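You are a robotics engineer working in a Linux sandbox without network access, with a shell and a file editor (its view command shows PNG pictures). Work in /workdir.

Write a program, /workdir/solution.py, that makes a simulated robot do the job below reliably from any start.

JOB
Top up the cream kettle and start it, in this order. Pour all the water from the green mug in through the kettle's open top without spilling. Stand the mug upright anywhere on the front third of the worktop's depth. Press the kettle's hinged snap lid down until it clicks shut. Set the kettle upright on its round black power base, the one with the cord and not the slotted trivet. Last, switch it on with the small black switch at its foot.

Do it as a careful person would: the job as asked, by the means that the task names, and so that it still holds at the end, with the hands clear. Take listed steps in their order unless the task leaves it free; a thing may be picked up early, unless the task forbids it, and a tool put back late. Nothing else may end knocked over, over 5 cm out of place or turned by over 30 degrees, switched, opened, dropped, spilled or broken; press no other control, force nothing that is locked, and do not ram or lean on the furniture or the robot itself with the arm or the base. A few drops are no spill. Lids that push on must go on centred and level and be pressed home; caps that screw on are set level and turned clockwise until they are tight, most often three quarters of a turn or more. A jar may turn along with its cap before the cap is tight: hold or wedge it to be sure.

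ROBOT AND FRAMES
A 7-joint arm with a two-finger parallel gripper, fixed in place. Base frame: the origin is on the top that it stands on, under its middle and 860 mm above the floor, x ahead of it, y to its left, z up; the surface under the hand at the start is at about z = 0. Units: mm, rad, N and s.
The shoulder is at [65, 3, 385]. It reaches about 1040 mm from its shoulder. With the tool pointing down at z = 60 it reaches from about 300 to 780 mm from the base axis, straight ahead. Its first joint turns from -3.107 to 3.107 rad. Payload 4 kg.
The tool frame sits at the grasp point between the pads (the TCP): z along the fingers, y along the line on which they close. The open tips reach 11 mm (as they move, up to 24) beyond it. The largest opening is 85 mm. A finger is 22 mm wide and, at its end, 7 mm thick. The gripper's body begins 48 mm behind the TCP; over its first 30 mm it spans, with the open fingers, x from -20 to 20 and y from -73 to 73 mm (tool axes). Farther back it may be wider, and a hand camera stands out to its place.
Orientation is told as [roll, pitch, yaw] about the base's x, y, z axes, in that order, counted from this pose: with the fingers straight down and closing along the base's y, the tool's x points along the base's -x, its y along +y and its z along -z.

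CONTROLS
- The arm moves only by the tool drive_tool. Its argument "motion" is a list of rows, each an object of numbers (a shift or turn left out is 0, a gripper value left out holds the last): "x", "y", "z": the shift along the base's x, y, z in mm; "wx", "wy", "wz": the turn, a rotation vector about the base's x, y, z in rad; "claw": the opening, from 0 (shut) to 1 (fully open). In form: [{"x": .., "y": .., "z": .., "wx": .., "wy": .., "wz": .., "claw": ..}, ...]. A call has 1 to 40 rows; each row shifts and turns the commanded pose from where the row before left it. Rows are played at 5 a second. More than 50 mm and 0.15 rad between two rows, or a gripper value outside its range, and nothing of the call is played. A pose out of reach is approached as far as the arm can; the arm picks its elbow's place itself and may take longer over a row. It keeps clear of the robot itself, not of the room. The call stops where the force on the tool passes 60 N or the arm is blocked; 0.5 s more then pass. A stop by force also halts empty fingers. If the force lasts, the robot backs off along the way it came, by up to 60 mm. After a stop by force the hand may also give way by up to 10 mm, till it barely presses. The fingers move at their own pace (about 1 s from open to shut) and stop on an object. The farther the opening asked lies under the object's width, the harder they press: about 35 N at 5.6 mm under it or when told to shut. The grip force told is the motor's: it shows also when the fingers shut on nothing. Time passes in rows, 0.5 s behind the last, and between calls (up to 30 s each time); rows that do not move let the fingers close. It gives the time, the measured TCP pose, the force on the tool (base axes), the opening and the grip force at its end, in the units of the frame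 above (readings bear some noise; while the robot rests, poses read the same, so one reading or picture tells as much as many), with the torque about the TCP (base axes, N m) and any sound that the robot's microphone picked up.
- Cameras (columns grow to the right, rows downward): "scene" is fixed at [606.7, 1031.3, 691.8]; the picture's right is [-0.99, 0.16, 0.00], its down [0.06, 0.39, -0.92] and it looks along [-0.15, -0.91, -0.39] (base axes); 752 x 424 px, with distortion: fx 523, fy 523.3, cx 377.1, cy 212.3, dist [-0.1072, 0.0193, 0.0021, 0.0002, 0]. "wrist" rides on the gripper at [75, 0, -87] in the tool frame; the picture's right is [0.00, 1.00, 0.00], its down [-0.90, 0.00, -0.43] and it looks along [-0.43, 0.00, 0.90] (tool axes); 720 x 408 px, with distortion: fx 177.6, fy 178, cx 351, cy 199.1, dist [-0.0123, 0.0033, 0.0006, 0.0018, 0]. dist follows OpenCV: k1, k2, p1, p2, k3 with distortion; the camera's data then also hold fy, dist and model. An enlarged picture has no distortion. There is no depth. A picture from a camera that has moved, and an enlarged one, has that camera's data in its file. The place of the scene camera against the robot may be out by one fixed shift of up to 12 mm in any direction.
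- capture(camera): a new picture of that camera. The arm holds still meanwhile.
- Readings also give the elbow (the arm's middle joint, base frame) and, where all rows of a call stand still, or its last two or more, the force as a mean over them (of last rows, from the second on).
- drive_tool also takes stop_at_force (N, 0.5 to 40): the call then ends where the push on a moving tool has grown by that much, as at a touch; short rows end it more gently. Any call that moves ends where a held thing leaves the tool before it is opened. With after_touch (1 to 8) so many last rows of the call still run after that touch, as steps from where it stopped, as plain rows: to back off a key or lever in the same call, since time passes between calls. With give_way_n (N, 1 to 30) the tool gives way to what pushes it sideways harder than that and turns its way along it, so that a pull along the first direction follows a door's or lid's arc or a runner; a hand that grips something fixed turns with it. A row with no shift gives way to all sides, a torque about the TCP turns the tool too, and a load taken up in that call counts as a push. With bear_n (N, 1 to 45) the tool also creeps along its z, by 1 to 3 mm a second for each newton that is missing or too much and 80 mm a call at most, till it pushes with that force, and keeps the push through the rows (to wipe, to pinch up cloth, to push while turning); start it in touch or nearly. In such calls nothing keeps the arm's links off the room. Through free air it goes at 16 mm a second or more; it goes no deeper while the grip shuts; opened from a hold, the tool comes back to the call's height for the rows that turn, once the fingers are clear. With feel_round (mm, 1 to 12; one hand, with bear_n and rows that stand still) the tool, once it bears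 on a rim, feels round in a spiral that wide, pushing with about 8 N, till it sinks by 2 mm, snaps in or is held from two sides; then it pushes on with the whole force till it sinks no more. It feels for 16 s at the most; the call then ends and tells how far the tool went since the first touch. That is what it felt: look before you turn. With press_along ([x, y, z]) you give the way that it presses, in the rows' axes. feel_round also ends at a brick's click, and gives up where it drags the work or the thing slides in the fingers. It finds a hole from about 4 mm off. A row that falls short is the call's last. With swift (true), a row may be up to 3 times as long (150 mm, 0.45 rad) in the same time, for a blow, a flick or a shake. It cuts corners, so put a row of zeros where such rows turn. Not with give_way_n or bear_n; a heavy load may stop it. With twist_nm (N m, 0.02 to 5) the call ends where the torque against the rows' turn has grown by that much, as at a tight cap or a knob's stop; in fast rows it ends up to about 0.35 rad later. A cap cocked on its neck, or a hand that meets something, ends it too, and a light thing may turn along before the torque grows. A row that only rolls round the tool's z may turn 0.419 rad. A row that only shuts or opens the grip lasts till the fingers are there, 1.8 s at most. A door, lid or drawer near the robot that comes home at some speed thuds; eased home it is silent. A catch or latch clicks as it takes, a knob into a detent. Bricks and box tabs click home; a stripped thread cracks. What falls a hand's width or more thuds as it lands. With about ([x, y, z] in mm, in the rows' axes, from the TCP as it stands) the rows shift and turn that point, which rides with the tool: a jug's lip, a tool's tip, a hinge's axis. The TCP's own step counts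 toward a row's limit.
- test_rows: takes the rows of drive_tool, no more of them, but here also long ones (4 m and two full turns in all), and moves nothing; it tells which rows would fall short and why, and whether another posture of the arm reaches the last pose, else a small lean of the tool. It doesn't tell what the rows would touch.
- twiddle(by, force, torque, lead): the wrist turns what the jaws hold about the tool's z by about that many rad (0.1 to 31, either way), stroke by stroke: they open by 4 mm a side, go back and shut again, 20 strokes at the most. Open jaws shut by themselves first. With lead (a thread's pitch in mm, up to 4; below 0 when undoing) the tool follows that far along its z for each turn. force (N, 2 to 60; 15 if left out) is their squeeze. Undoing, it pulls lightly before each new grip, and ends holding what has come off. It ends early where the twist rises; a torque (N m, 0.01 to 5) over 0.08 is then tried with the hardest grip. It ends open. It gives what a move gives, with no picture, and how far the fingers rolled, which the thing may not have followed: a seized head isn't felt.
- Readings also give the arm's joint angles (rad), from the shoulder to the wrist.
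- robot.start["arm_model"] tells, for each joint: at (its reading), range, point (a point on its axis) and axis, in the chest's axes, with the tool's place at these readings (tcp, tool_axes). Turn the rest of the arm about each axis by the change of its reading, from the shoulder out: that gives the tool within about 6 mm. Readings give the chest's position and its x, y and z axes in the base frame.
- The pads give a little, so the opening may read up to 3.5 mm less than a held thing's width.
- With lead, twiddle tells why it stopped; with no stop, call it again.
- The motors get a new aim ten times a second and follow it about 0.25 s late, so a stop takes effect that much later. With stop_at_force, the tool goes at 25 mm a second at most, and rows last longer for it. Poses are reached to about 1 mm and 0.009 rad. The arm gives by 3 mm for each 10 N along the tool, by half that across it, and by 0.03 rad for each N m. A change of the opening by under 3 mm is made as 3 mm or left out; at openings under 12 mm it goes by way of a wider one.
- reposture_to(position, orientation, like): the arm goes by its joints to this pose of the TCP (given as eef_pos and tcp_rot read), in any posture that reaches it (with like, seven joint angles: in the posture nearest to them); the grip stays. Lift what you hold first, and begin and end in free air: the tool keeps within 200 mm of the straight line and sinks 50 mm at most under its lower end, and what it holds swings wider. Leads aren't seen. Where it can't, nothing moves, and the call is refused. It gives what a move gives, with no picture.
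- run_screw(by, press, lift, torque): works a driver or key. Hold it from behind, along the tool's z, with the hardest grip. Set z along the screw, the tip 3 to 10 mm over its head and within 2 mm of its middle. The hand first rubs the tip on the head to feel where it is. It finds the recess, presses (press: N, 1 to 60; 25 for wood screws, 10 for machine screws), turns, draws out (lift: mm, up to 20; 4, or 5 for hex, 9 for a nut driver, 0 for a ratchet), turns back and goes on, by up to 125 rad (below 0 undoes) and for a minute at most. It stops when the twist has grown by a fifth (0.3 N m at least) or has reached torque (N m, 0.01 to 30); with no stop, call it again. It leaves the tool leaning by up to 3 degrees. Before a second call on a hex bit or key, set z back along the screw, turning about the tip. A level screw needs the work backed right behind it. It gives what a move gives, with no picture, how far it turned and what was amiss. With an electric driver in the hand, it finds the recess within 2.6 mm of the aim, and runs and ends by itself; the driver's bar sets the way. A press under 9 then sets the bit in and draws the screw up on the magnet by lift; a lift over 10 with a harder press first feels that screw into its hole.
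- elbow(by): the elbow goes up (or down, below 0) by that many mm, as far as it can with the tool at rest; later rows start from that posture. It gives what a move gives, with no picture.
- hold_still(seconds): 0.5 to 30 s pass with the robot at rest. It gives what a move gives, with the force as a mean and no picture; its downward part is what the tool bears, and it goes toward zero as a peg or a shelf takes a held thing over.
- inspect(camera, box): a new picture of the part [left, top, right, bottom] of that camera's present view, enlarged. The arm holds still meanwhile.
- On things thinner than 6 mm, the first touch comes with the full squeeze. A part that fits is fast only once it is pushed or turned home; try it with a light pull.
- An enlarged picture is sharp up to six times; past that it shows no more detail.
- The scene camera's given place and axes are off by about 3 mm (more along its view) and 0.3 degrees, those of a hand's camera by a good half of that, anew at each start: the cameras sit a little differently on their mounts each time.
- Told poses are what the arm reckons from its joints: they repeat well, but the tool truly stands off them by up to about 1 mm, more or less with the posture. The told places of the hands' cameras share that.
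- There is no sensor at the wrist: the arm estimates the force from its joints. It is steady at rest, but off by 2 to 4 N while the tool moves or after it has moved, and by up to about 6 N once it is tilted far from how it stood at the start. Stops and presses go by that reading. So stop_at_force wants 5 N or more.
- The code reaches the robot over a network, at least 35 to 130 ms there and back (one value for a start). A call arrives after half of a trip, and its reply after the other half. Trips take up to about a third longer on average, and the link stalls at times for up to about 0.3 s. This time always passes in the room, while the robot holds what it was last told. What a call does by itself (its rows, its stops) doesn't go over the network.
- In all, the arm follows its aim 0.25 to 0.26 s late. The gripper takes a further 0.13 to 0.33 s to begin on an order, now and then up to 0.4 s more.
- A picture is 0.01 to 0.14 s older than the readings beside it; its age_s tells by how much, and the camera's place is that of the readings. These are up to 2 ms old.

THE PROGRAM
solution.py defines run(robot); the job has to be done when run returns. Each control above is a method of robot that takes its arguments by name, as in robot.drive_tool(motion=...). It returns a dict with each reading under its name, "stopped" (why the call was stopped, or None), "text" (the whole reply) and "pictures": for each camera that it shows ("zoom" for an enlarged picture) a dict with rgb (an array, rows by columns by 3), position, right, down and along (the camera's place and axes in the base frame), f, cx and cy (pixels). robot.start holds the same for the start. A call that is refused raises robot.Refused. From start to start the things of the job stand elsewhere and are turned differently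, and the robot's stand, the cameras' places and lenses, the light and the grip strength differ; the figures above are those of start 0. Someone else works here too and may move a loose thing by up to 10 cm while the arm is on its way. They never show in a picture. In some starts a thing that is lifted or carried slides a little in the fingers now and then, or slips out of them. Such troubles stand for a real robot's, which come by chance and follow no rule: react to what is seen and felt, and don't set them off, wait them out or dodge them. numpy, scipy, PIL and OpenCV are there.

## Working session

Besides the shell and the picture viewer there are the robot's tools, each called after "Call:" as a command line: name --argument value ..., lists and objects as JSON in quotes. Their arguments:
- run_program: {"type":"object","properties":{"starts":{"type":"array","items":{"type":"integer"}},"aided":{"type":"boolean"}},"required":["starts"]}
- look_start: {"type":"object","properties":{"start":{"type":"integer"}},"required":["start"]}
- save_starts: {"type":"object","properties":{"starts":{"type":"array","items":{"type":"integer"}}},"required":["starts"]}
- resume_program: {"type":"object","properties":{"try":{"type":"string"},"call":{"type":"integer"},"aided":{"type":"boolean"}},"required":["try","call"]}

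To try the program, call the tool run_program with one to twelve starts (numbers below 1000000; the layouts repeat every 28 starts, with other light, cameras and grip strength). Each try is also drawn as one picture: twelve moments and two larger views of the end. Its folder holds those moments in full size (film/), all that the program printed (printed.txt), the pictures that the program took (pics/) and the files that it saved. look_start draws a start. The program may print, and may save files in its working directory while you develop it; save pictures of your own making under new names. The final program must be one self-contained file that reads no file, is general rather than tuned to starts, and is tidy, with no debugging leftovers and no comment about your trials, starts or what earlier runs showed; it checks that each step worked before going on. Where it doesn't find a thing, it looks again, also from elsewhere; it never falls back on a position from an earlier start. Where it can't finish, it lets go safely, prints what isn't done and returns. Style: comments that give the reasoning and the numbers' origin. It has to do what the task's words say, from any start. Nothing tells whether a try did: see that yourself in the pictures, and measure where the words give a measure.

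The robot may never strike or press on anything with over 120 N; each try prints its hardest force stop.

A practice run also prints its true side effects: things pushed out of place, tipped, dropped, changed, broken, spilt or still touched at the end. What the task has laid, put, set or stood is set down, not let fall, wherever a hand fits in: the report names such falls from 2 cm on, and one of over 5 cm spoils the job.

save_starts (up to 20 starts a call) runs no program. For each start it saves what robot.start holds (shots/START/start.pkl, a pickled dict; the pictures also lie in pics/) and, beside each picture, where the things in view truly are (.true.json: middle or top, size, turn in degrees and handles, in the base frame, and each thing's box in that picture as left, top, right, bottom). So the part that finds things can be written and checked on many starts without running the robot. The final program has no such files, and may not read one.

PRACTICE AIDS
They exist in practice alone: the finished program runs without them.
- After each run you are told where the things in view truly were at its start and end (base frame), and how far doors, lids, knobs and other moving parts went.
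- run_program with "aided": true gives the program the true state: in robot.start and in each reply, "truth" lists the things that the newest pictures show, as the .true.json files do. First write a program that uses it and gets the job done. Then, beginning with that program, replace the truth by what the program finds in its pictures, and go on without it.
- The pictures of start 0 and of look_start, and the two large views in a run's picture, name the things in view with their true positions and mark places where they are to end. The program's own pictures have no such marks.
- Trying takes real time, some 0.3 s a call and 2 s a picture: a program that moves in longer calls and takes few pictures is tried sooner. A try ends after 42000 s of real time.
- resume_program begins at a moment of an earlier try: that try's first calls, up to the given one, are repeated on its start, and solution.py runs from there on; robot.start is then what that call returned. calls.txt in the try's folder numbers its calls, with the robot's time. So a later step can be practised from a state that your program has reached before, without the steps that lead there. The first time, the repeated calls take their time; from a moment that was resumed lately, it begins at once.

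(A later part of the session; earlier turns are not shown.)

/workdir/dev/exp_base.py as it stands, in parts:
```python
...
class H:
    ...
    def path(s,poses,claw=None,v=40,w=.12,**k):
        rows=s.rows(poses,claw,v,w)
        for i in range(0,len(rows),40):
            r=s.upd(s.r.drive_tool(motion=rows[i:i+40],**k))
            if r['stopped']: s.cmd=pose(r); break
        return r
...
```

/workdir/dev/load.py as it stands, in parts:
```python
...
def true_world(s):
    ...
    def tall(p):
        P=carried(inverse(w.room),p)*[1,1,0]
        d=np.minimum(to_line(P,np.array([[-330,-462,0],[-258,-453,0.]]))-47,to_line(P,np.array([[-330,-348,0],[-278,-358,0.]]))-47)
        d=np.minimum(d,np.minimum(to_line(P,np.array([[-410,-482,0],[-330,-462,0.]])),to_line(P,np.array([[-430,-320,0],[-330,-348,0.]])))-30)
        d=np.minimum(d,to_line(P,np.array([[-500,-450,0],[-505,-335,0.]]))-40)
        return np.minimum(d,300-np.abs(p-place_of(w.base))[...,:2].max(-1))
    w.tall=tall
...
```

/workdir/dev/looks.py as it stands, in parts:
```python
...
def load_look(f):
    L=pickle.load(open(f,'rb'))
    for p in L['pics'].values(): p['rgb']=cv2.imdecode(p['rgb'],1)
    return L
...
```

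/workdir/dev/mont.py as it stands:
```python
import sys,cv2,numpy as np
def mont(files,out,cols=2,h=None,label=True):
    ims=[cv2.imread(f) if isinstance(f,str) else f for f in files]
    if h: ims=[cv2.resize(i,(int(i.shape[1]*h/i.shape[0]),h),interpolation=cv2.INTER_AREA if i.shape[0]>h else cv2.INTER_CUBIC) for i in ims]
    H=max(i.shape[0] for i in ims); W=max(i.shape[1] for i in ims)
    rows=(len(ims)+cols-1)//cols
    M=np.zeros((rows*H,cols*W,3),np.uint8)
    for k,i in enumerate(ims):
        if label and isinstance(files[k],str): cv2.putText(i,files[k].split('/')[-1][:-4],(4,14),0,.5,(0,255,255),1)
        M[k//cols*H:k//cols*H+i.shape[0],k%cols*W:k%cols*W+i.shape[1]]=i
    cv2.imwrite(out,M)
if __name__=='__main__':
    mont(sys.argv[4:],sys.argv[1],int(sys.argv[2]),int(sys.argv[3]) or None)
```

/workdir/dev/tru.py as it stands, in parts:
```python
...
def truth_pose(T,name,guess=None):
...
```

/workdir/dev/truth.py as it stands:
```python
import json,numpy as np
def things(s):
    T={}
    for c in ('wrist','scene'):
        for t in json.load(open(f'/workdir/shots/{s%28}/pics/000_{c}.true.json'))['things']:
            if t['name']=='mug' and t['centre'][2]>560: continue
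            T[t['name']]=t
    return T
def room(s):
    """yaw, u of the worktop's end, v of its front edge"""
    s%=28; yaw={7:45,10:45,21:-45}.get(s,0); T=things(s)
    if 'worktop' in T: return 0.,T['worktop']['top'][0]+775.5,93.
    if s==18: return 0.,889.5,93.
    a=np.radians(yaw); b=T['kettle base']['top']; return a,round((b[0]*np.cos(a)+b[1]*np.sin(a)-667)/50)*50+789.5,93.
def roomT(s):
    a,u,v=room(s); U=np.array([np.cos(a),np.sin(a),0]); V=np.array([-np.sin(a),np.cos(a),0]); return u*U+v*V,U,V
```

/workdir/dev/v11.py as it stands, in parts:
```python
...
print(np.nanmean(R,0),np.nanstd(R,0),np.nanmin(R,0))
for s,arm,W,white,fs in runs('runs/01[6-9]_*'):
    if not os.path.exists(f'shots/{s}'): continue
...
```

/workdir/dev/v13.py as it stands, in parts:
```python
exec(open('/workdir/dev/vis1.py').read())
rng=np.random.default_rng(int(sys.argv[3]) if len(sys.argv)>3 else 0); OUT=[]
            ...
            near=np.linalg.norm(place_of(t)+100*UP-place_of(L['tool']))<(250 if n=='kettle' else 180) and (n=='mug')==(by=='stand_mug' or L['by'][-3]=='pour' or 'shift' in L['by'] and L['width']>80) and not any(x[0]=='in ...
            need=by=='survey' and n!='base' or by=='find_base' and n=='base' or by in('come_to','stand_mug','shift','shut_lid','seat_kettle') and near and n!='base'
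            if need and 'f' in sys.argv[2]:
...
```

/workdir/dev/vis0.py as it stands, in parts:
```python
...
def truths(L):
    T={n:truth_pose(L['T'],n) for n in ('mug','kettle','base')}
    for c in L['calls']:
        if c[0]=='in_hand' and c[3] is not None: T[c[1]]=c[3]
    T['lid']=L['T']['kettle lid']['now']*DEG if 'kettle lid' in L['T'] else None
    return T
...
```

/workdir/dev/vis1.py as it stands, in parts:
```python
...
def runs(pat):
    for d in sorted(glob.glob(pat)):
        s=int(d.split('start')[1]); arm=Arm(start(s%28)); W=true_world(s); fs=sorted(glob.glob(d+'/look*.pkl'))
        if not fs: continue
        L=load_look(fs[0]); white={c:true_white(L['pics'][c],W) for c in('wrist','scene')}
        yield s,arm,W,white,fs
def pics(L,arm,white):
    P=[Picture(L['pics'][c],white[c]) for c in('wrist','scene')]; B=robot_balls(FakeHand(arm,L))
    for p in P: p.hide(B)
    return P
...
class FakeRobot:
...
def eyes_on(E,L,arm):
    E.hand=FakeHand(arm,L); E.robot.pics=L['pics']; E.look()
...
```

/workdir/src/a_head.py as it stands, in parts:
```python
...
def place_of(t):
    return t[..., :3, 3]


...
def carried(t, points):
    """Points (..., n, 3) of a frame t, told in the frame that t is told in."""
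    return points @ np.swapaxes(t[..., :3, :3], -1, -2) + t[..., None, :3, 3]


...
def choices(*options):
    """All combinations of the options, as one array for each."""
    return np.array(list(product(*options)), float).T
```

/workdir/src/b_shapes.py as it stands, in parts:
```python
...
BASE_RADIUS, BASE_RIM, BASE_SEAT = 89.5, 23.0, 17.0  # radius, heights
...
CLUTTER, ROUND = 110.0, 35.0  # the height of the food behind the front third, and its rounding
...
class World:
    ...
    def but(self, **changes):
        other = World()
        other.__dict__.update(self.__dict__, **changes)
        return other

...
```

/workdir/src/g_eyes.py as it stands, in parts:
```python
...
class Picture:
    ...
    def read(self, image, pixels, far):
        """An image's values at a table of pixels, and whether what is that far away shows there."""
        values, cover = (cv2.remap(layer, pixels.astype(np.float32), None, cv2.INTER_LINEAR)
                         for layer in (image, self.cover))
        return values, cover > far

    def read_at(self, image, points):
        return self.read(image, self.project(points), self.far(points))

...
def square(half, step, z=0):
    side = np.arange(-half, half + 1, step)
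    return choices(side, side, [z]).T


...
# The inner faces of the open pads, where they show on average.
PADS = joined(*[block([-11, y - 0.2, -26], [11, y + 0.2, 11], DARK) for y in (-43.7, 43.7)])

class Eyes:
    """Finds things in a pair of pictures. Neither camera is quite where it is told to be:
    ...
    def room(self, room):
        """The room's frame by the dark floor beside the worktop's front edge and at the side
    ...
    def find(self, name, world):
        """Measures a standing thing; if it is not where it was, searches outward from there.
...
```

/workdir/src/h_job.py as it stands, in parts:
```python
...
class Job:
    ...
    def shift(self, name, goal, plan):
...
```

View /tmp/a.png

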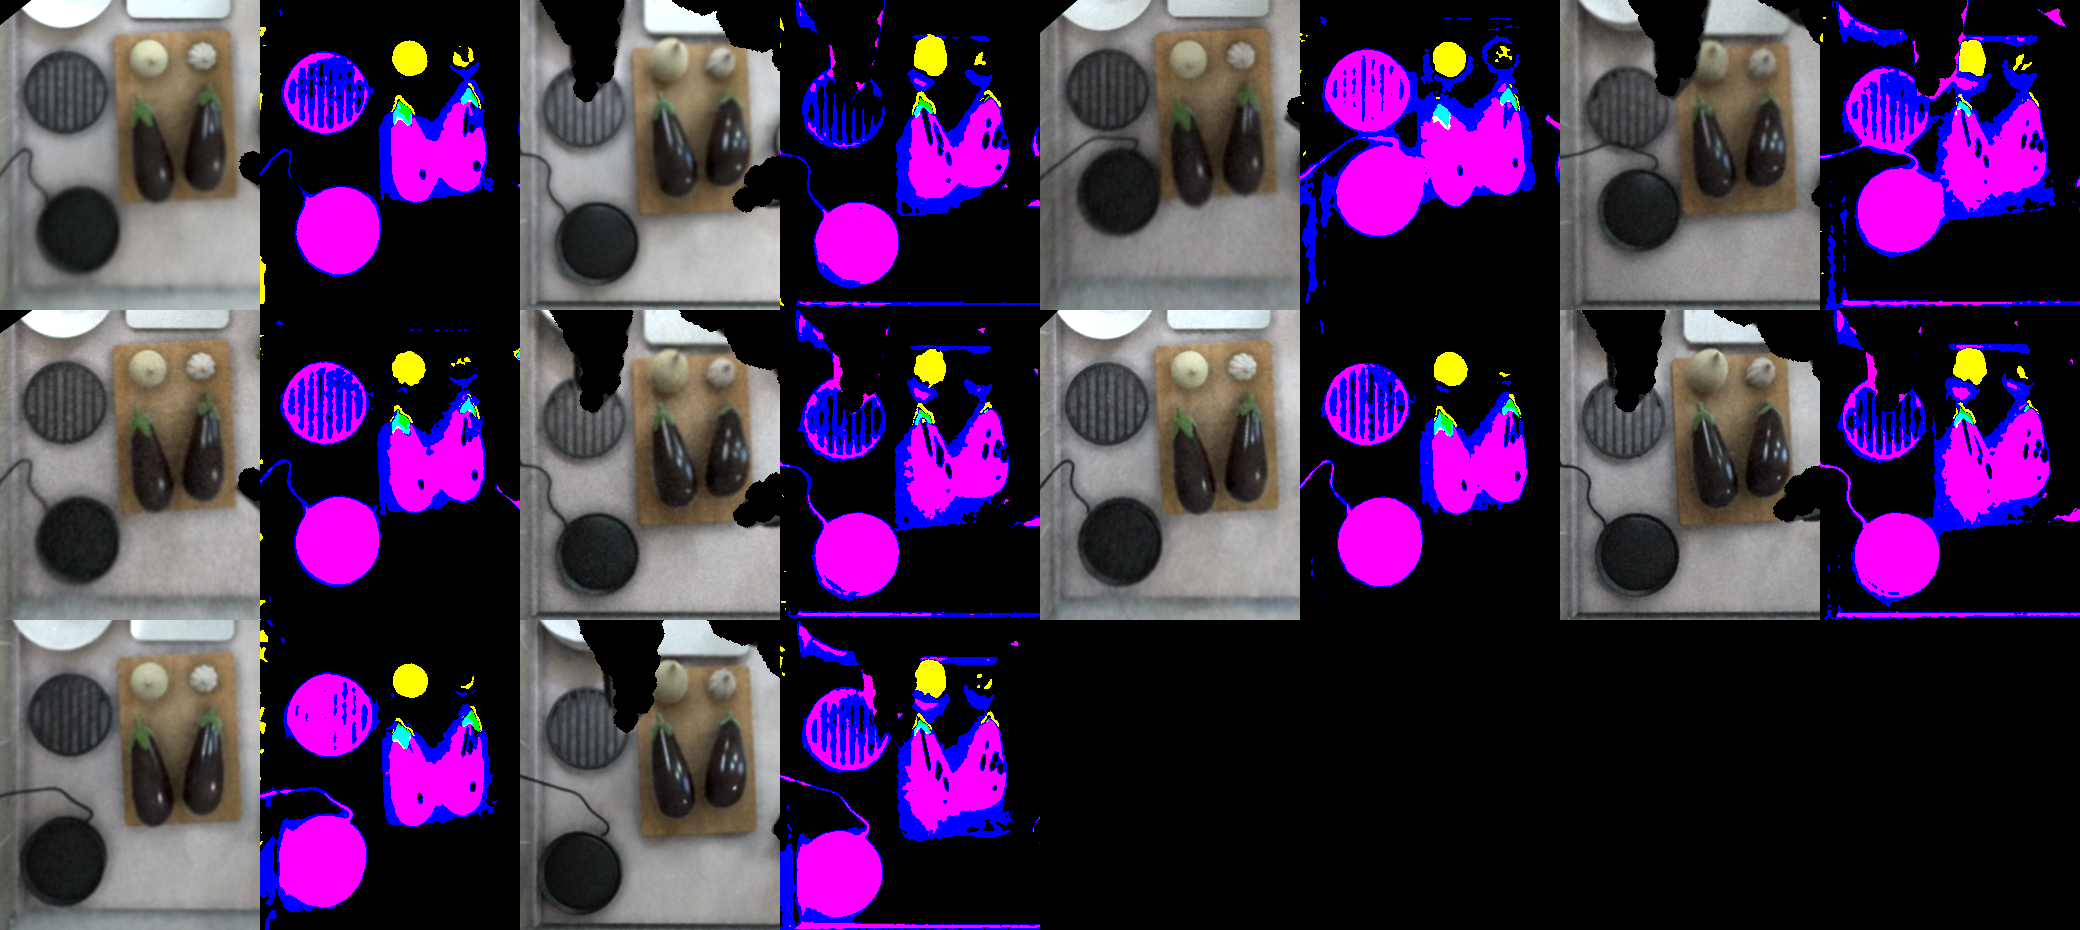

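```bash
cd /workdir && export OMP_NUM_THREADS=1 OPENBLAS_NUM_THREADS=1 && cat >> src/g_eyes.py <<'EOF'

    def tall(self, world, pictures):
        """A function that tells how far points are, sideways, from tall things near the base.
        A spot is low if a picture shows bare worktop or wood through it, at the height at
        which the food is widest. Wood has under two thirds as much blue as red."""
        half, cell = 330, 3
        middle, count = place_of(world.base), 2 * half // cell + 1
        spots = square(half, cell, CLUTTER / 2).reshape(count, count, 3)
        low = np.hypot(spots[..., 0], spots[..., 1]) < BASE_RADIUS + 5
        for picture in pictures:
            colours, free = picture.read_at(cv2.blur(picture.rgb / self.whites[0], (2, 2)), middle + spots)
            maps = picture.read_at(picture.maps, middle + spots)[0]
            bare = (colours[..., 2] < 0.65 * colours[..., 0]) | (maps[..., DARK] < 0.78)
            shown = free & bare & (np.maximum(maps[..., GREEN], maps[..., CREAM]) < 0.5)
            low |= ndimage.binary_opening(shown, iterations=3)  # glints are narrower than this
        low = ndimage.binary_closing(low, iterations=3)  # and so is the cord
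        side = cell * (ndimage.distance_transform_edt(low) - ndimage.distance_transform_edt(~low))

        def distance(p):
            off = (p - middle)[..., :2]
            inside = ndimage.map_coordinates(side, np.moveaxis(off + half, -1, 0) / cell, order=1)
            return np.minimum(inside, half - np.linalg.norm(off, axis=-1))

        return distance
EOF
cat > dev/v17.py <<'EOF'
exec(open('/workdir/dev/vis1.py').read())
import mont
ims=[]
for s,arm,W,white,fs in runs('runs/01[6-9]_*'):
    Ls=[L for L in map(load_look,fs) if 'find_base' in L['by']][-2:]
    if len(Ls)<2: continue
    E=Eyes(FakeRobot(),None); E.whites=[white['wrist'],white['scene']]; Ps=[]
    for L in Ls: eyes_on(E,L,arm); Ps.append(E.pictures[0])
    f=E.tall(W,Ps)
    g=carried(W.room,choices(np.arange(-620,0,2),np.arange(-750,-230,2),[55]).T).reshape(310,260,3)
    c=Ps[1].read_at(Ps[1].rgb,g)[0]/white['wrist']; im=np.clip(c[...,::-1]*200,0,255).astype(np.uint8)
    for fn,col in((f,(0,0,255)),(W.tall,(0,255,0))):
        m=np.uint8(fn(g)<0); im[m>cv2.erode(m,None)]=col
    cv2.putText(im,str(s),(4,14),0,.5,(0,255,255),1); ims.append(im)
mont.mont(ims,'/tmp/a.png',6,None)
EOF
python dev/v17.py
```

```text
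(no output)
```

View /tmp/a.png

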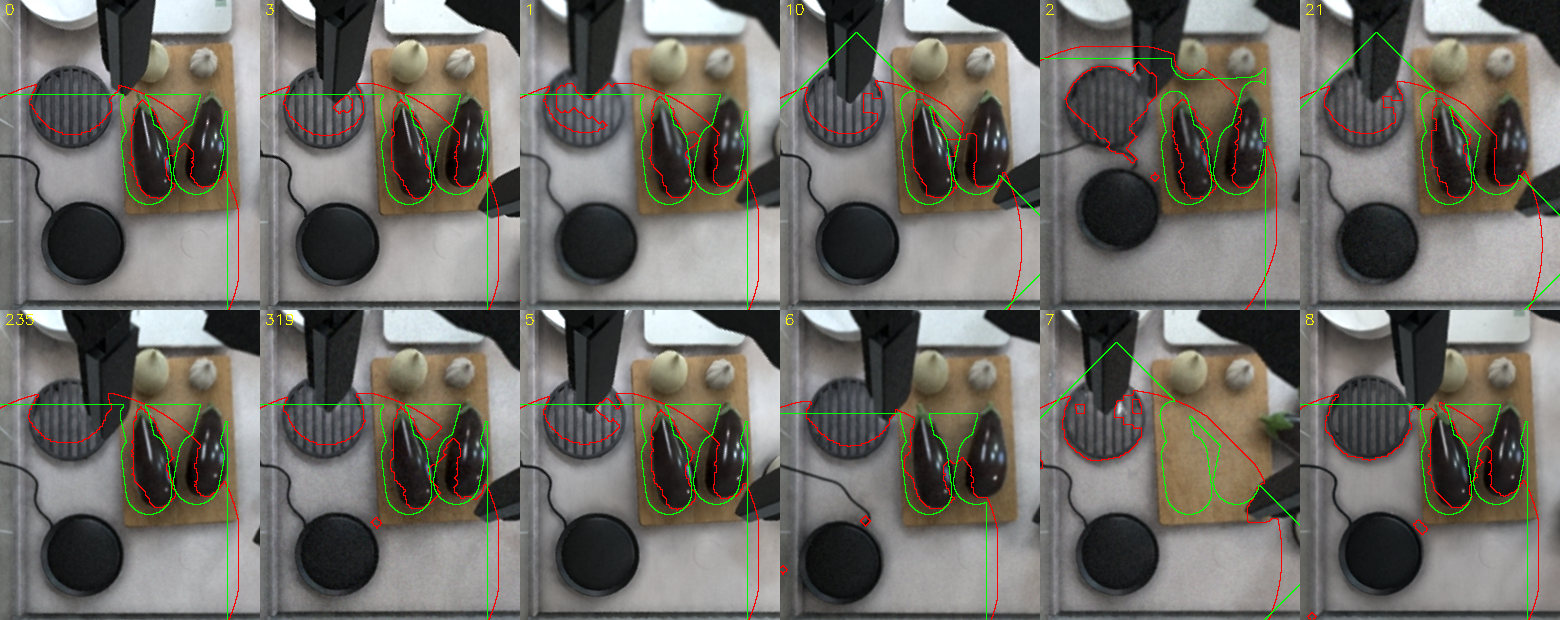

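```bash
cd /workdir && export OMP_NUM_THREADS=1 OPENBLAS_NUM_THREADS=1 && python - <<'EOF'
p='src/g_eyes.py'; s=open(p).read()
a=s.index("        low = ndimage.binary_closing(low"); b=s.index("        def distance(p):")
s=s[:a]+'''        # Peeling 15 mm off the rest removes the cord and shadows; 8 mm more are put back on.
        core = cell * ndimage.distance_transform_edt(~low) > 15
        side = cell * (ndimage.distance_transform_edt(~core) - ndimage.distance_transform_edt(core)) - 15 - 8

'''+s[b:]
open(p,'w').write(s)
EOF
python dev/v17.py; cat dev/t9.py; python - <<'EOF'
import sys; sys.path.insert(0,'/workdir/dev'); import truth as TR, numpy as np
for s in range(28):
    T=TR.things(s); c,U,V=TR.roomT(s)
    f=lambda p:np.round([(np.array(p)-c)@U-8,(np.array(p)-c)@V-9])
    print(s,f(T['kettle base']['top']),[ (k,f(v.get('centre',v.get('top')))) for k,v in T.items() if 'trivet' in k],end=' | ')
EOF
```

```text
exec(open('/workdir/dev/load.py').read())
jit=int(sys.argv[1])
def jiggle(w,name,rng):
    for k in range(100):
        a=rng.uniform(0,7); t=upright(place_of(getattr(w,name))+rng.uniform(40,100)*heading(a),yaw_of(getattr(w,name))+rng.uniform(-.4,.4))
        parts=MUG_BALLS if name=='mug' else KETTLE_BALLS
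        if least_gap(lambda p:w.distance(p,(name,'top')),t,parts)>15 and (inverse(w.room)@t)[1,3]<-45: setattr(w,name,t); return
def stage(arm,w,name,ways,limit):
    p=best_way(arm,w,ways(w),patience=8)
    if p and p.cost<limit: return '-',p
    for k,g in enumerate(goals(w,name)):
        sh=best_way(arm,w,shift_ways(w,name,g),patience=3)
        if not sh: continue
        w2=w.but(**{name:g}); p2=best_way(arm,w2,ways(w2),patience=6)
        if p2 and p2.cost<limit+k*.1:
            d=gap_between(getattr(w,name),g); setattr(w,name,g); return 'shift#%d %.0fmm %.0fdeg c%.1f'%(k,np.linalg.norm(d[0]),d[1][2]/DEG,sh.cost),p2
    return 'NOSHIFT',p
def end(arm,p):
    q=p.posture
    for t in np.concatenate(p.paths): q=arm.solve(q,t,4)[0]
    return q
WED=float(__import__('os').environ.get('WED',15))*DEG; holds=wedged(WRENCH_GRIPS,WED); ONLY=__import__('os').environ.get('ONLY','')
for s in map(int,sys.argv[2:]):
    arm=Arm(start(s)); w=true_world(s); t=time.time(); o=[s]
    if jit: rng=np.random.default_rng(s+100*jit); jiggle(w,'mug',rng); jiggle(w,'kettle',rng)
    if ONLY=='k':
        sp,c=front_spots(w,w.kettle,380); c=c+np.abs(np.linalg.norm(sp,axis=1)-320)/1000+10*(np.linalg.norm(sp,axis=1)<260); w.mug=upright(sp[np.argmin(c)],yaw_of(w.room)-1.5)
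    else:
      how,p=stage(arm,w,'mug',lambda w:pour_ways(w,w.mug),1.9); o+=['MUG',how]
      if p:
        g=inverse(w.mug)@p.paths[1][-1]; o+=['%.2f'%p.cost,hp(g),'x%d'%round((p.paths[-1][2]@inverse(g))[2,3]-223)]
        q=p.posture
        for T in np.concatenate(p.paths[:4]): q=arm.solve(q,T,4)[0]
        d=best_way(arm,w,down_ways(w,'mug',p.paths[3][-1]@inverse(g),g,g,False),posture=q); o+=['down',d and '%.2f'%d.cost]
        if d: w.mug=d.paths[-1][0]@inverse(g)
      else: o+=['NONE']
      o+=['%.0fs'%(time.time()-t)]; t=time.time()
      p=best_way(arm,w,lid_ways(w)); o+=['| lid',p and '%.2f'%p.cost]; w.lid=LID_AJAR
      p=best_way(arm,w,lid_ways(w)); o+=[p and '%.2f'%p.cost]
    w.lid=0
    if ONLY=='m': print(*o,flush=True); continue
    yc=base_yaw_costs(arm,w); o+=['| yaws',int(np.isfinite(yc).sum())]
    how,p=stage(arm,w,'kettle',lambda w:kettle_ways(w,yc,w.kettle,WRENCH_GRIPS,holds),1.4); o+=['KET',how]
    if p:
        g=inverse(w.kettle)@p.paths[1][-1]; w.kettle=p.paths[-1][0]@inverse(g)
        q=p.posture; st=0
        for k,T in enumerate(np.concatenate(p.paths[:5])): q=arm.solve(q,T,4)[0]; st=max(st,(k>2)*arm.strain(q,15,place_of(T@inverse(wedged(g,WED)))+60*UP))
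        o+=['st %.1f'%(36*st)]; o+=['%.2f'%p.cost,hp(g),'yaw',round(wrapped(yaw_of(w.kettle)-yaw_of(w.room))/DEG)]
        p=best_way(arm,w,switch_ways(w)); o+=['| sw',p and '%.2f'%p.cost]
    else: o+=['NONE']
    print(*o,'%.0fs'%(time.time()-t),flush=True)
0 [-130. -598.] [] | 1 [-130. -598.] [] | 2 [-204. -602.] [] | 3 [-130. -598.] [] | 4 [-130. -598.] [] | 5 [-130. -598.] [] | 6 [-114. -640.] [] | 7 [-130. -598.] [] | 8 [-130. -598.] [] | 9 [-130. -598.] [] | 10 [-130. -598.] [] | 11 [-130. -598.] [] | 12 [-130. -598.] [] | 13 [-248. -639.] [] | 14 [-130. -598.] [] | 15 [-130. -598.] [] | 16 [-130. -598.] [] | 17 [-130. -598.] [] | 18 [ -80. -584.] [] | 19 [-130. -598.] [] | 20 [-130. -598.] [] | 21 [-131. -598.] [] | 22 [-130. -598.] [] | 23 [-130. -598.] [] | 24 [-130. -598.] [] | 25 [-130. -598.] [] | 26 [-130. -598.] [] | 27 [-130. -598.] [] | 
```

View /tmp/a.png

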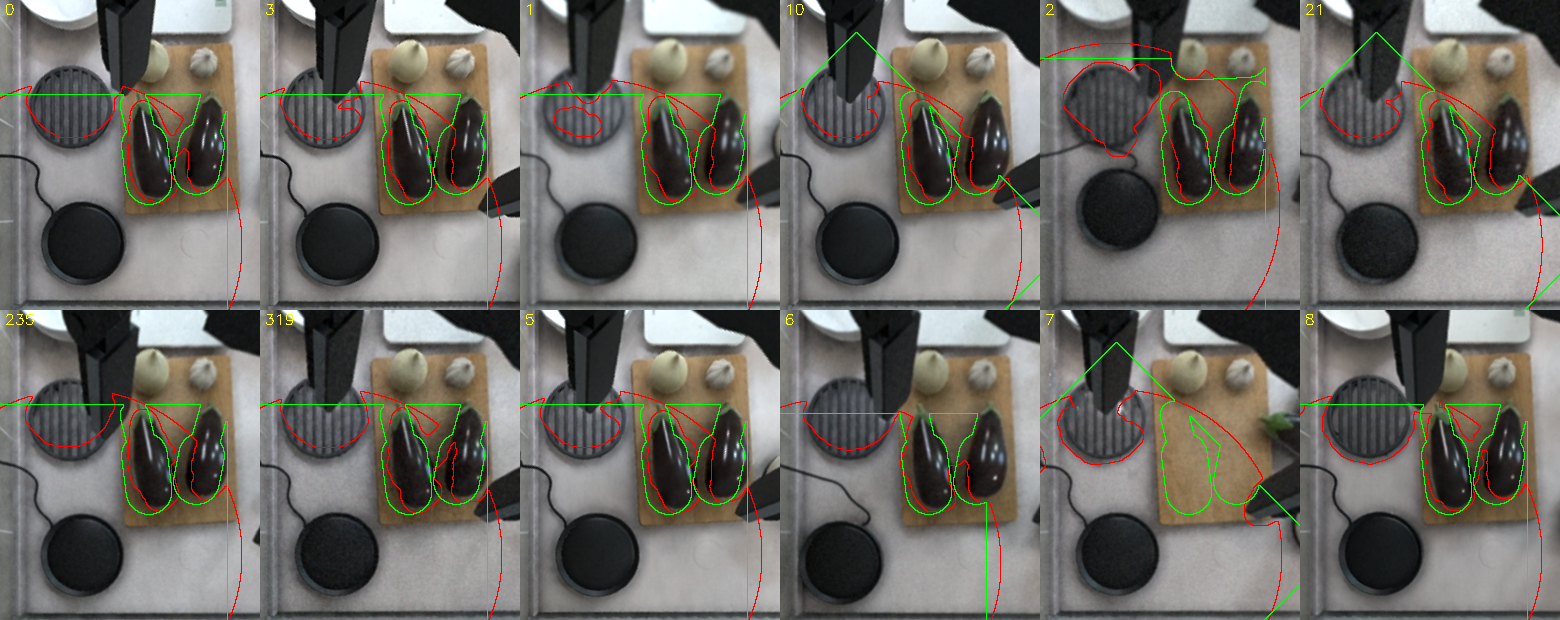

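```bash
cd /workdir && export OMP_NUM_THREADS=1 OPENBLAS_NUM_THREADS=1 && sed -i 's/< BASE_RADIUS + 5$/< BASE_RADIUS + 13/' src/g_eyes.py && python - <<'EOF'
p='dev/load.py'; s=open(p).read()
s=s.replace("        return np.minimum(d,300-np.abs(p-place_of(w.base))[...,:2].max(-1))","        d=np.minimum(d+5,np.maximum(np.linalg.norm(P-[-428,-627,0],axis=-1)-95,94-np.linalg.norm((p-place_of(w.base))[...,:2],axis=-1)))\n        return np.minimum(d,330-np.linalg.norm((p-place_of(w.base))[...,:2],axis=-1))")
open(p,'w').write(s)
EOF
(ONLY=k timeout 500 python dev/t9.py 0 13 2 6 > /tmp/o1 &) ; ONLY=k WED=30 timeout 500 python dev/t9.py 0 13 2 18; sleep 5; cat /tmp/o1
```

```text
13 | yaws 6 KET NOSHIFT NONE 2s
2 | yaws 7 KET shift#1 8mm 54deg c0.2 st 32.8 1.22 (90, 30) yaw -150 | sw 0.66 1s
18 | yaws 32 KET shift#16 57mm -94deg c0.3 st 35.8 1.73 (90, 21) yaw -155 | sw 0.60 3s
13 | yaws 6 KET NOSHIFT NONE 2s
2 | yaws 7 KET shift#1 8mm 54deg c0.2 st 31.4 0.89 (90, 21) yaw -150 | sw 0.66 1s
6 | yaws 22 KET shift#3 52mm 11deg c0.0 st 35.8 1.67 (90, 21) yaw -170 | sw 0.46 1s
```

```bash
cd /workdir && export OMP_NUM_THREADS=1 OPENBLAS_NUM_THREADS=1 && cat > dev/v18.py <<'EOF'
exec(open('/workdir/dev/vis1.py').read())
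import mont
ims=[]
for s,arm,W,white,fs in runs('runs/01[6-9]_*'):
    Ls=[L for L in map(load_look,fs) if 'find_base' in L['by']][-2:]
    if len(Ls)<2 or s==7: continue
    o=[s]
    for L in Ls:
        P=pics(L,arm,white)[0]; im=cv2.blur(P.rgb/white['wrist'],(5,5))
        for pts in (square(50,5,15)+[-428,-627,0],np.linspace([-350,-465,70],[-250,-452,70],20)[:,None]+square(20,10)):
            c,f=P.read_at(im,carried(W.room,pts.reshape(-1,3))[None]); c=c[f]; r,g,b=c.T
            o+=['|',np.percentile(c.mean(1),[10,50,90]),np.percentile((r-g)/g*100,[10,50,90]).round().astype(int)]
    print(*o)
EOF
python dev/v18.py
```

```text
0 | [0.29 0.32 0.36] [-4 -3 -2] | [0.14 0.19 0.27] [10 19 25] | [0.33 0.38 0.42] [-4 -3 -2] | [0.13 0.18 0.32] [ 2 14 21]
3 | [0.29 0.33 0.39] [-2 -1  0] | [0.11 0.16 0.19] [10 20 31] | [0.38 0.45 0.53] [-2 -1  0] | [0.12 0.15 0.31] [ 3 18 30]
1 | [0.34 0.38 0.43] [-4 -3 -2] | [0.13 0.17 0.22] [ 7 17 24] | [0.43 0.49 0.56] [-4 -4 -3] | [0.12 0.16 0.34] [-2 15 26]
10 | [0.35 0.4  0.47] [-4 -2 -1] | [0.14 0.19 0.25] [ 9 19 27] | [0.37 0.43 0.5 ] [-4 -3 -2] | [0.11 0.14 0.35] [ 0 17 25]
2 | [0.25 0.28 0.32] [-3 -1  1] | [0.1  0.15 0.2 ] [ 8 18 38] | [0.31 0.34 0.39] [-3 -1  1] | [0.1  0.15 0.3 ] [ 1 16 28]
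21 | [0.32 0.35 0.39] [-2  1  3] | [0.13 0.17 0.21] [ 9 19 29] | [0.38 0.43 0.49] [-2  0  2] | [0.11 0.15 0.36] [ 0 16 30]
235 | [0.32 0.36 0.42] [-3 -2 -1] | [0.12 0.17 0.23] [10 19 31] | [0.31 0.38 0.44] [-5 -3 -2] | [0.11 0.15 0.32] [ 0 15 25]
319 | [0.32 0.37 0.42] [-5 -3 -1] | [0.13 0.18 0.23] [11 18 27] | [0.37 0.43 0.49] [-4 -3 -1] | [0.1  0.13 0.28] [ 1 17 28]
5 | [0.28 0.32 0.38] [-3 -2 -1] | [0.11 0.15 0.19] [ 9 19 29] | [0.39 0.45 0.52] [-3 -3 -2] | [0.11 0.14 0.29] [ 1 18 28]
6 | [0.24 0.26 0.3 ] [-4 -3 -1] | [0.14 0.18 0.22] [ 9 17 25] | [0.32 0.37 0.42] [-5 -4 -3] | [0.11 0.15 0.35] [-1 15 23]
8 | [0.3  0.36 0.41] [-4 -2  0] | [0.1  0.14 0.34] [ 2 12 20] | [0.29 0.34 0.38] [-3 -1  0] | [0.11 0.15 0.33] [ 0 12 21]
```

```bash
cd /workdir && export OMP_NUM_THREADS=1 OPENBLAS_NUM_THREADS=1 && python - <<'EOF'
p='src/g_eyes.py'; s=open(p).read()
a=s.index("    def tall(self"); b=s.index("        # Peeling 15 mm")
s=s[:a]+'''    def tall(self, world, pictures):
        """A function that tells how far points are, sideways, from tall things near the base.
        A spot is low if a picture shows the board's wood, or the grey of worktop or trivet,
        through it at the height at which the food is widest."""
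        half, cell = 330, 3
        middle, count = place_of(world.base), 2 * half // cell + 1
        spots = square(half, cell, CLUTTER / 2).reshape(count, count, 3)
        low = np.hypot(spots[..., 0], spots[..., 1]) < BASE_RADIUS + 13
        for picture in pictures:
            colours, free = picture.read_at(cv2.blur(picture.rgb / self.whites[0], (3, 3)), middle + spots)
            r, g, b = np.moveaxis(colours, -1, 0)
            wood = (b < 0.65 * r) & (r > 1.1 * g)
            grey = (g > 0.2) & (np.ptp(colours, axis=-1) < 0.04 + 0.05 * g)
            low |= ndimage.binary_opening(free & (wood | grey), iterations=3)  # glints are narrower
'''+s[b:]
open(p,'w').write(s)
p='dev/load.py'; s=open(p).read()
s=s.replace("        d=np.minimum(d+5,np.maximum(np.linalg.norm(P-[-428,-627,0],axis=-1)-95,94-np.linalg.norm((p-place_of(w.base))[...,:2],axis=-1)))\n","")
open(p,'w').write(s)
EOF
python dev/v17.py
```

```text
(no output)
```

View /tmp/a.png

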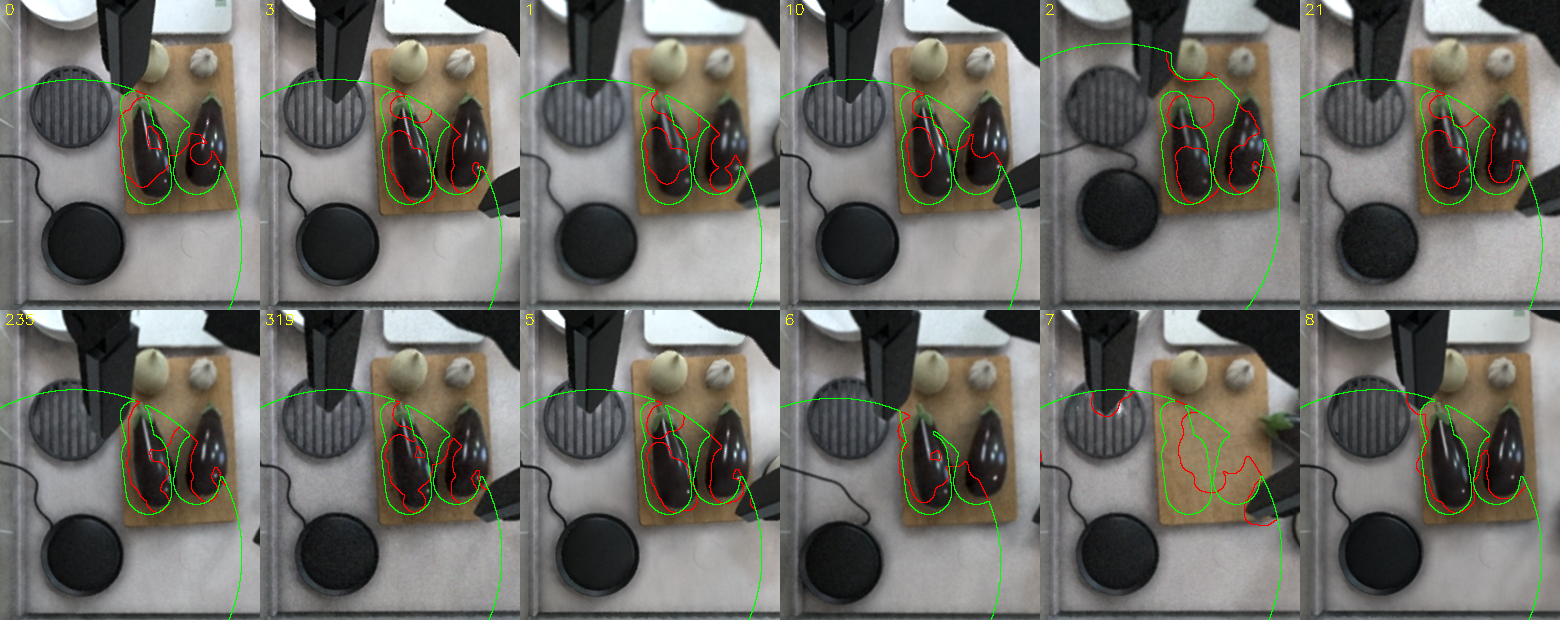

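```bash
cd /workdir && export OMP_NUM_THREADS=1 OPENBLAS_NUM_THREADS=1 && python - <<'EOF'
p='src/g_eyes.py'; s=open(p).read()
a=s.index("            wood = (b < 0.65"); b=s.index("        # Peeling 15 mm")
s=s[:a]+'''            wood = (b < 0.74 * r) & (b < 0.9 * g) & (r > 1.1 * g)
            grey = (g > 0.22) & (np.ptp(colours, axis=-1) < 0.03 + 0.05 * g)
            bare = ndimage.binary_closing(free & (wood | grey))
            low |= ndimage.binary_opening(bare, iterations=7)  # without the glints on the food
'''+s[b:]
open(p,'w').write(s)
EOF
python dev/v17.py
```

```text
(no output)
```

View /tmp/a.png

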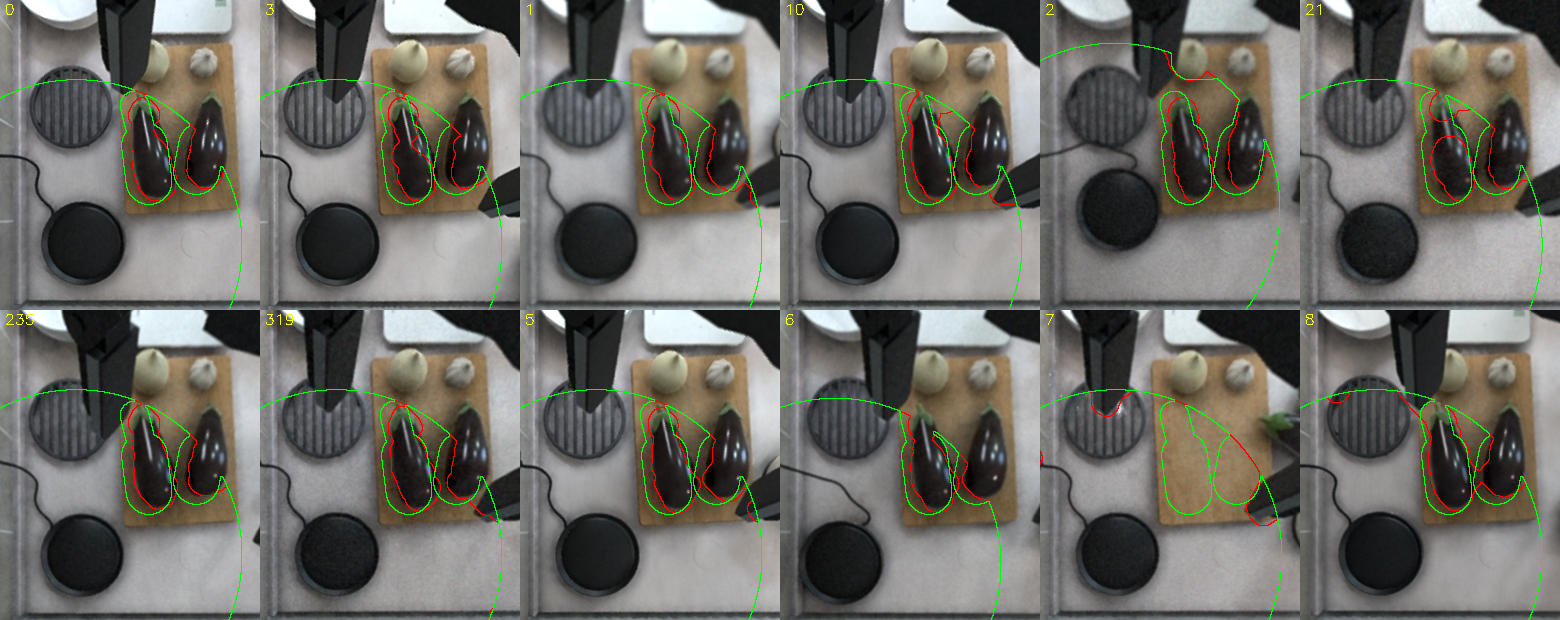

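```bash
cd /workdir && export OMP_NUM_THREADS=1 OPENBLAS_NUM_THREADS=1 && sed -i 's/8 mm more are put back on/12 mm more are put back on/; s/ - 15 - 8$/ - 15 - 12/; s/for y in (-43.7, 43.7)/for y in (-44, 44)/' src/g_eyes.py && cat > dev/v19.py <<'EOF'
exec(open('/workdir/dev/vis1.py').read())
for s,arm,W,white,fs in runs('runs/01[6-9]_*'):
    Ls=[L for L in map(load_look,fs) if 'find_base' in L['by']][-2:]
    if len(Ls)<2: continue
    E=Eyes(FakeRobot(),None); E.whites=[white['wrist'],white['scene']]; o=[s]; eyes_on(E,load_look(fs[0]),arm)
    for L in Ls:
        T=truths(L); w=W.but(mug=T['mug'],kettle=T['kettle'],lid=0); eyes_on(E,L,arm); t=truth_pose(L['T'],'base')
        if t is None: t=W.base
        p,_=E.find('base',w); o+=['|',(place_of(p)-place_of(t))@W.room[:3,:2],E.match.lengths.round(),'%.2f'%E.match.quality,E.match.shift.round()]
    print(*o)
EOF
(python dev/v19.py > /tmp/o1 2>&1 &); timeout 570 python dev/v13.py 'runs/019_start[1235]*' h 2>&1 | tail -60; cat /tmp/o1
```

```text
019 1:7 run>pour hand mug [3.6 1.9 2. ] q 0.29 ev 694 [2130.  261.] 0.1s 
019 10:8 pour>check_h slid mug [11.4  2.2  8.2] q 0.28 ev 679 [2085.  313.] 0.1s [15.  0. 17.]
019 10:9 pour>check_h slid mug [10.   4.   7.4] q 0.31 ev 634 [2055.    0.] 0.1s [10.  2.  8.]
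019 10:21 seat_k>check_h hand kettle [2.4 0.4 0.6] q 0.18 ev 629 [2947.  596.] 2.2s 
019 2:6 pour>check_h hand mug [5.  2.1 4.4] q 0.23 ev 514 [2055.  195.] 1.6s 
019 2:6 pour>check_h slid mug [5.2 0.7 4.2] q 0.23 ev 516 [2055.  195.] 1.4s [30.  5. 18.]
019 2:19 seat_k>check_h hand kettle [2.6 0.1 0.7] q 0.19 ev 788 [3344.  715.] 2.3s 
019 2:20 seat_k>check_h hand kettle [2.7 0.3 0.5] q 0.19 ev 742 [3240.  682.] 2.3s 
019 21:4 pour>check_h hand mug [5.1 1.  5. ] q 0.32 ev 595 [1713.  170.] 0.1s 
019 21:4 pour>check_h slid mug [5.  3.8 4.8] q 0.32 ev 599 [1725.  172.] 0.6s [39.  0. 12.]
019 21:17 seat_k>check_h hand kettle [9.1 0.6 2.2] q 0.24 ev 729 [2694.  398.] 2.4s 
019 21:18 seat_k>check_h hand kettle [7.1 0.2 1.8] q 0.25 ev 777 [2718.  371.] 1.8s 
019 235:6 pour>check_h slid mug [2.  8.4 7.3] q 0.32 ev 523 [1497.  148.] 0.6s [31.  1.  5.]
019 235:19 run>free_ha hand kettle [6.3 0.7 1.8] q 0.27 ev 948 [2640.  914.] 0.8s 
019 235:21 run>free_ha hand kettle [5.2 1.2 2.1] q 0.23 ev 901 [2940.  913.] 2.3s 
019 5:9 pour>check_h slid mug [9.3 2.5 7.8] q 0.33 ev 733 [2085.  125.] 0.7s [24.  4. 14.]
019 5:10 run>pour hand mug [0.6 0.5 2.5] q 0.35 ev 782 [2060.  176.] 0.1s 
('hand', 'kettle') 25 med [3.5 0.5 0.9] p90 [6.  0.9 1.8] max [9.1 1.2 2.2] q [0.18 0.2  0.25] t 1.2
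('hand', 'mug') 38 med [2.  0.9 1.1] p90 [3.7 2.  2. ] max [5.1 3.5 5. ] q [0.23 0.26 0.32] t 0.2
('slid', 'kettle') 25 med [4.  0.7 0.8] p90 [5.6 1.1 1.4] max [7.4 1.3 1.9] q [0.19 0.2  0.23] t 1.3
('slid', 'mug') 38 med [2.2 2.3 1.4] p90 [5.1 6.2 5.5] max [11.4  9.8  8.2] q [0.23 0.26 0.31] t 0.5
0 | [1.21 0.58] [212. 128.] 0.53 [ 2.  4. -9.] | [ 1.67 -0.79] [295. 128.] 0.48 [ 2.  4. -8.]
3 | [ 3.08 -3.26] [176. 198.] 0.52 [-0.  1. -1.] | [ 3.95 -2.34] [281. 198.] 0.46 [ 1.  1. -1.]
1 | [ 0.92 -4.78] [177. 142.] 0.41 [-3.  2. -6.] | [ 2.66 -4.57] [281. 142.] 0.37 [-2.  3. -6.]
10 | [ 2.5  -3.12] [176. 248.] 0.50 [-6.  1. -4.] | [ 2.31 -1.92] [280. 248.] 0.44 [-7.  1. -4.]
2 | [-0.57 -3.64] [195. 147.] 0.39 [ 1.  4. -9.] | [ 3.21 -4.2 ] [280. 147.] 0.34 [ 4.  4. -8.]
21 | [ 0.4  -5.83] [177. 154.] 0.36 [ 2.  1. -5.] | [ 3.08 -3.76] [280. 154.] 0.32 [ 4.  2. -5.]
235 | [-0.26 -0.01] [178. 233.] 0.52 [-4.  1.  1.] | [1.26 0.87] [283. 233.] 0.47 [-3.  1.  0.]
319 | [ 1.74 -0.46] [189. 211.] 0.46 [ 3.  4. -5.] | [ 3.46 -3.45] [280. 210.] 0.39 [ 3.  4. -4.]
5 | [-0.86 -3.24] [190. 231.] 0.46 [ 1. -5. -2.] | [ 4.15 -1.83] [281. 181.] 0.42 [ 3. -2. -0.]
6 | [ 5.43 -3.66] [210.  82.] 0.35 [ 1.  3. -8.] | [ 4.43 -5.69] [296.  83.] 0.31 [ 1.  3. -9.]
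7 | [ 5.   -0.81] [278. 178.] 0.38 [-3. -2. -1.] | [ 5.06 -0.93] [279. 178.] 0.38 [-3. -2. -1.]
8 | [ 1.01 -2.22] [338. 184.] 0.39 [  2.   5. -13.] | [ 1.19 -2.29] [296.  71.] 0.37 [  1.   4. -13.]
```

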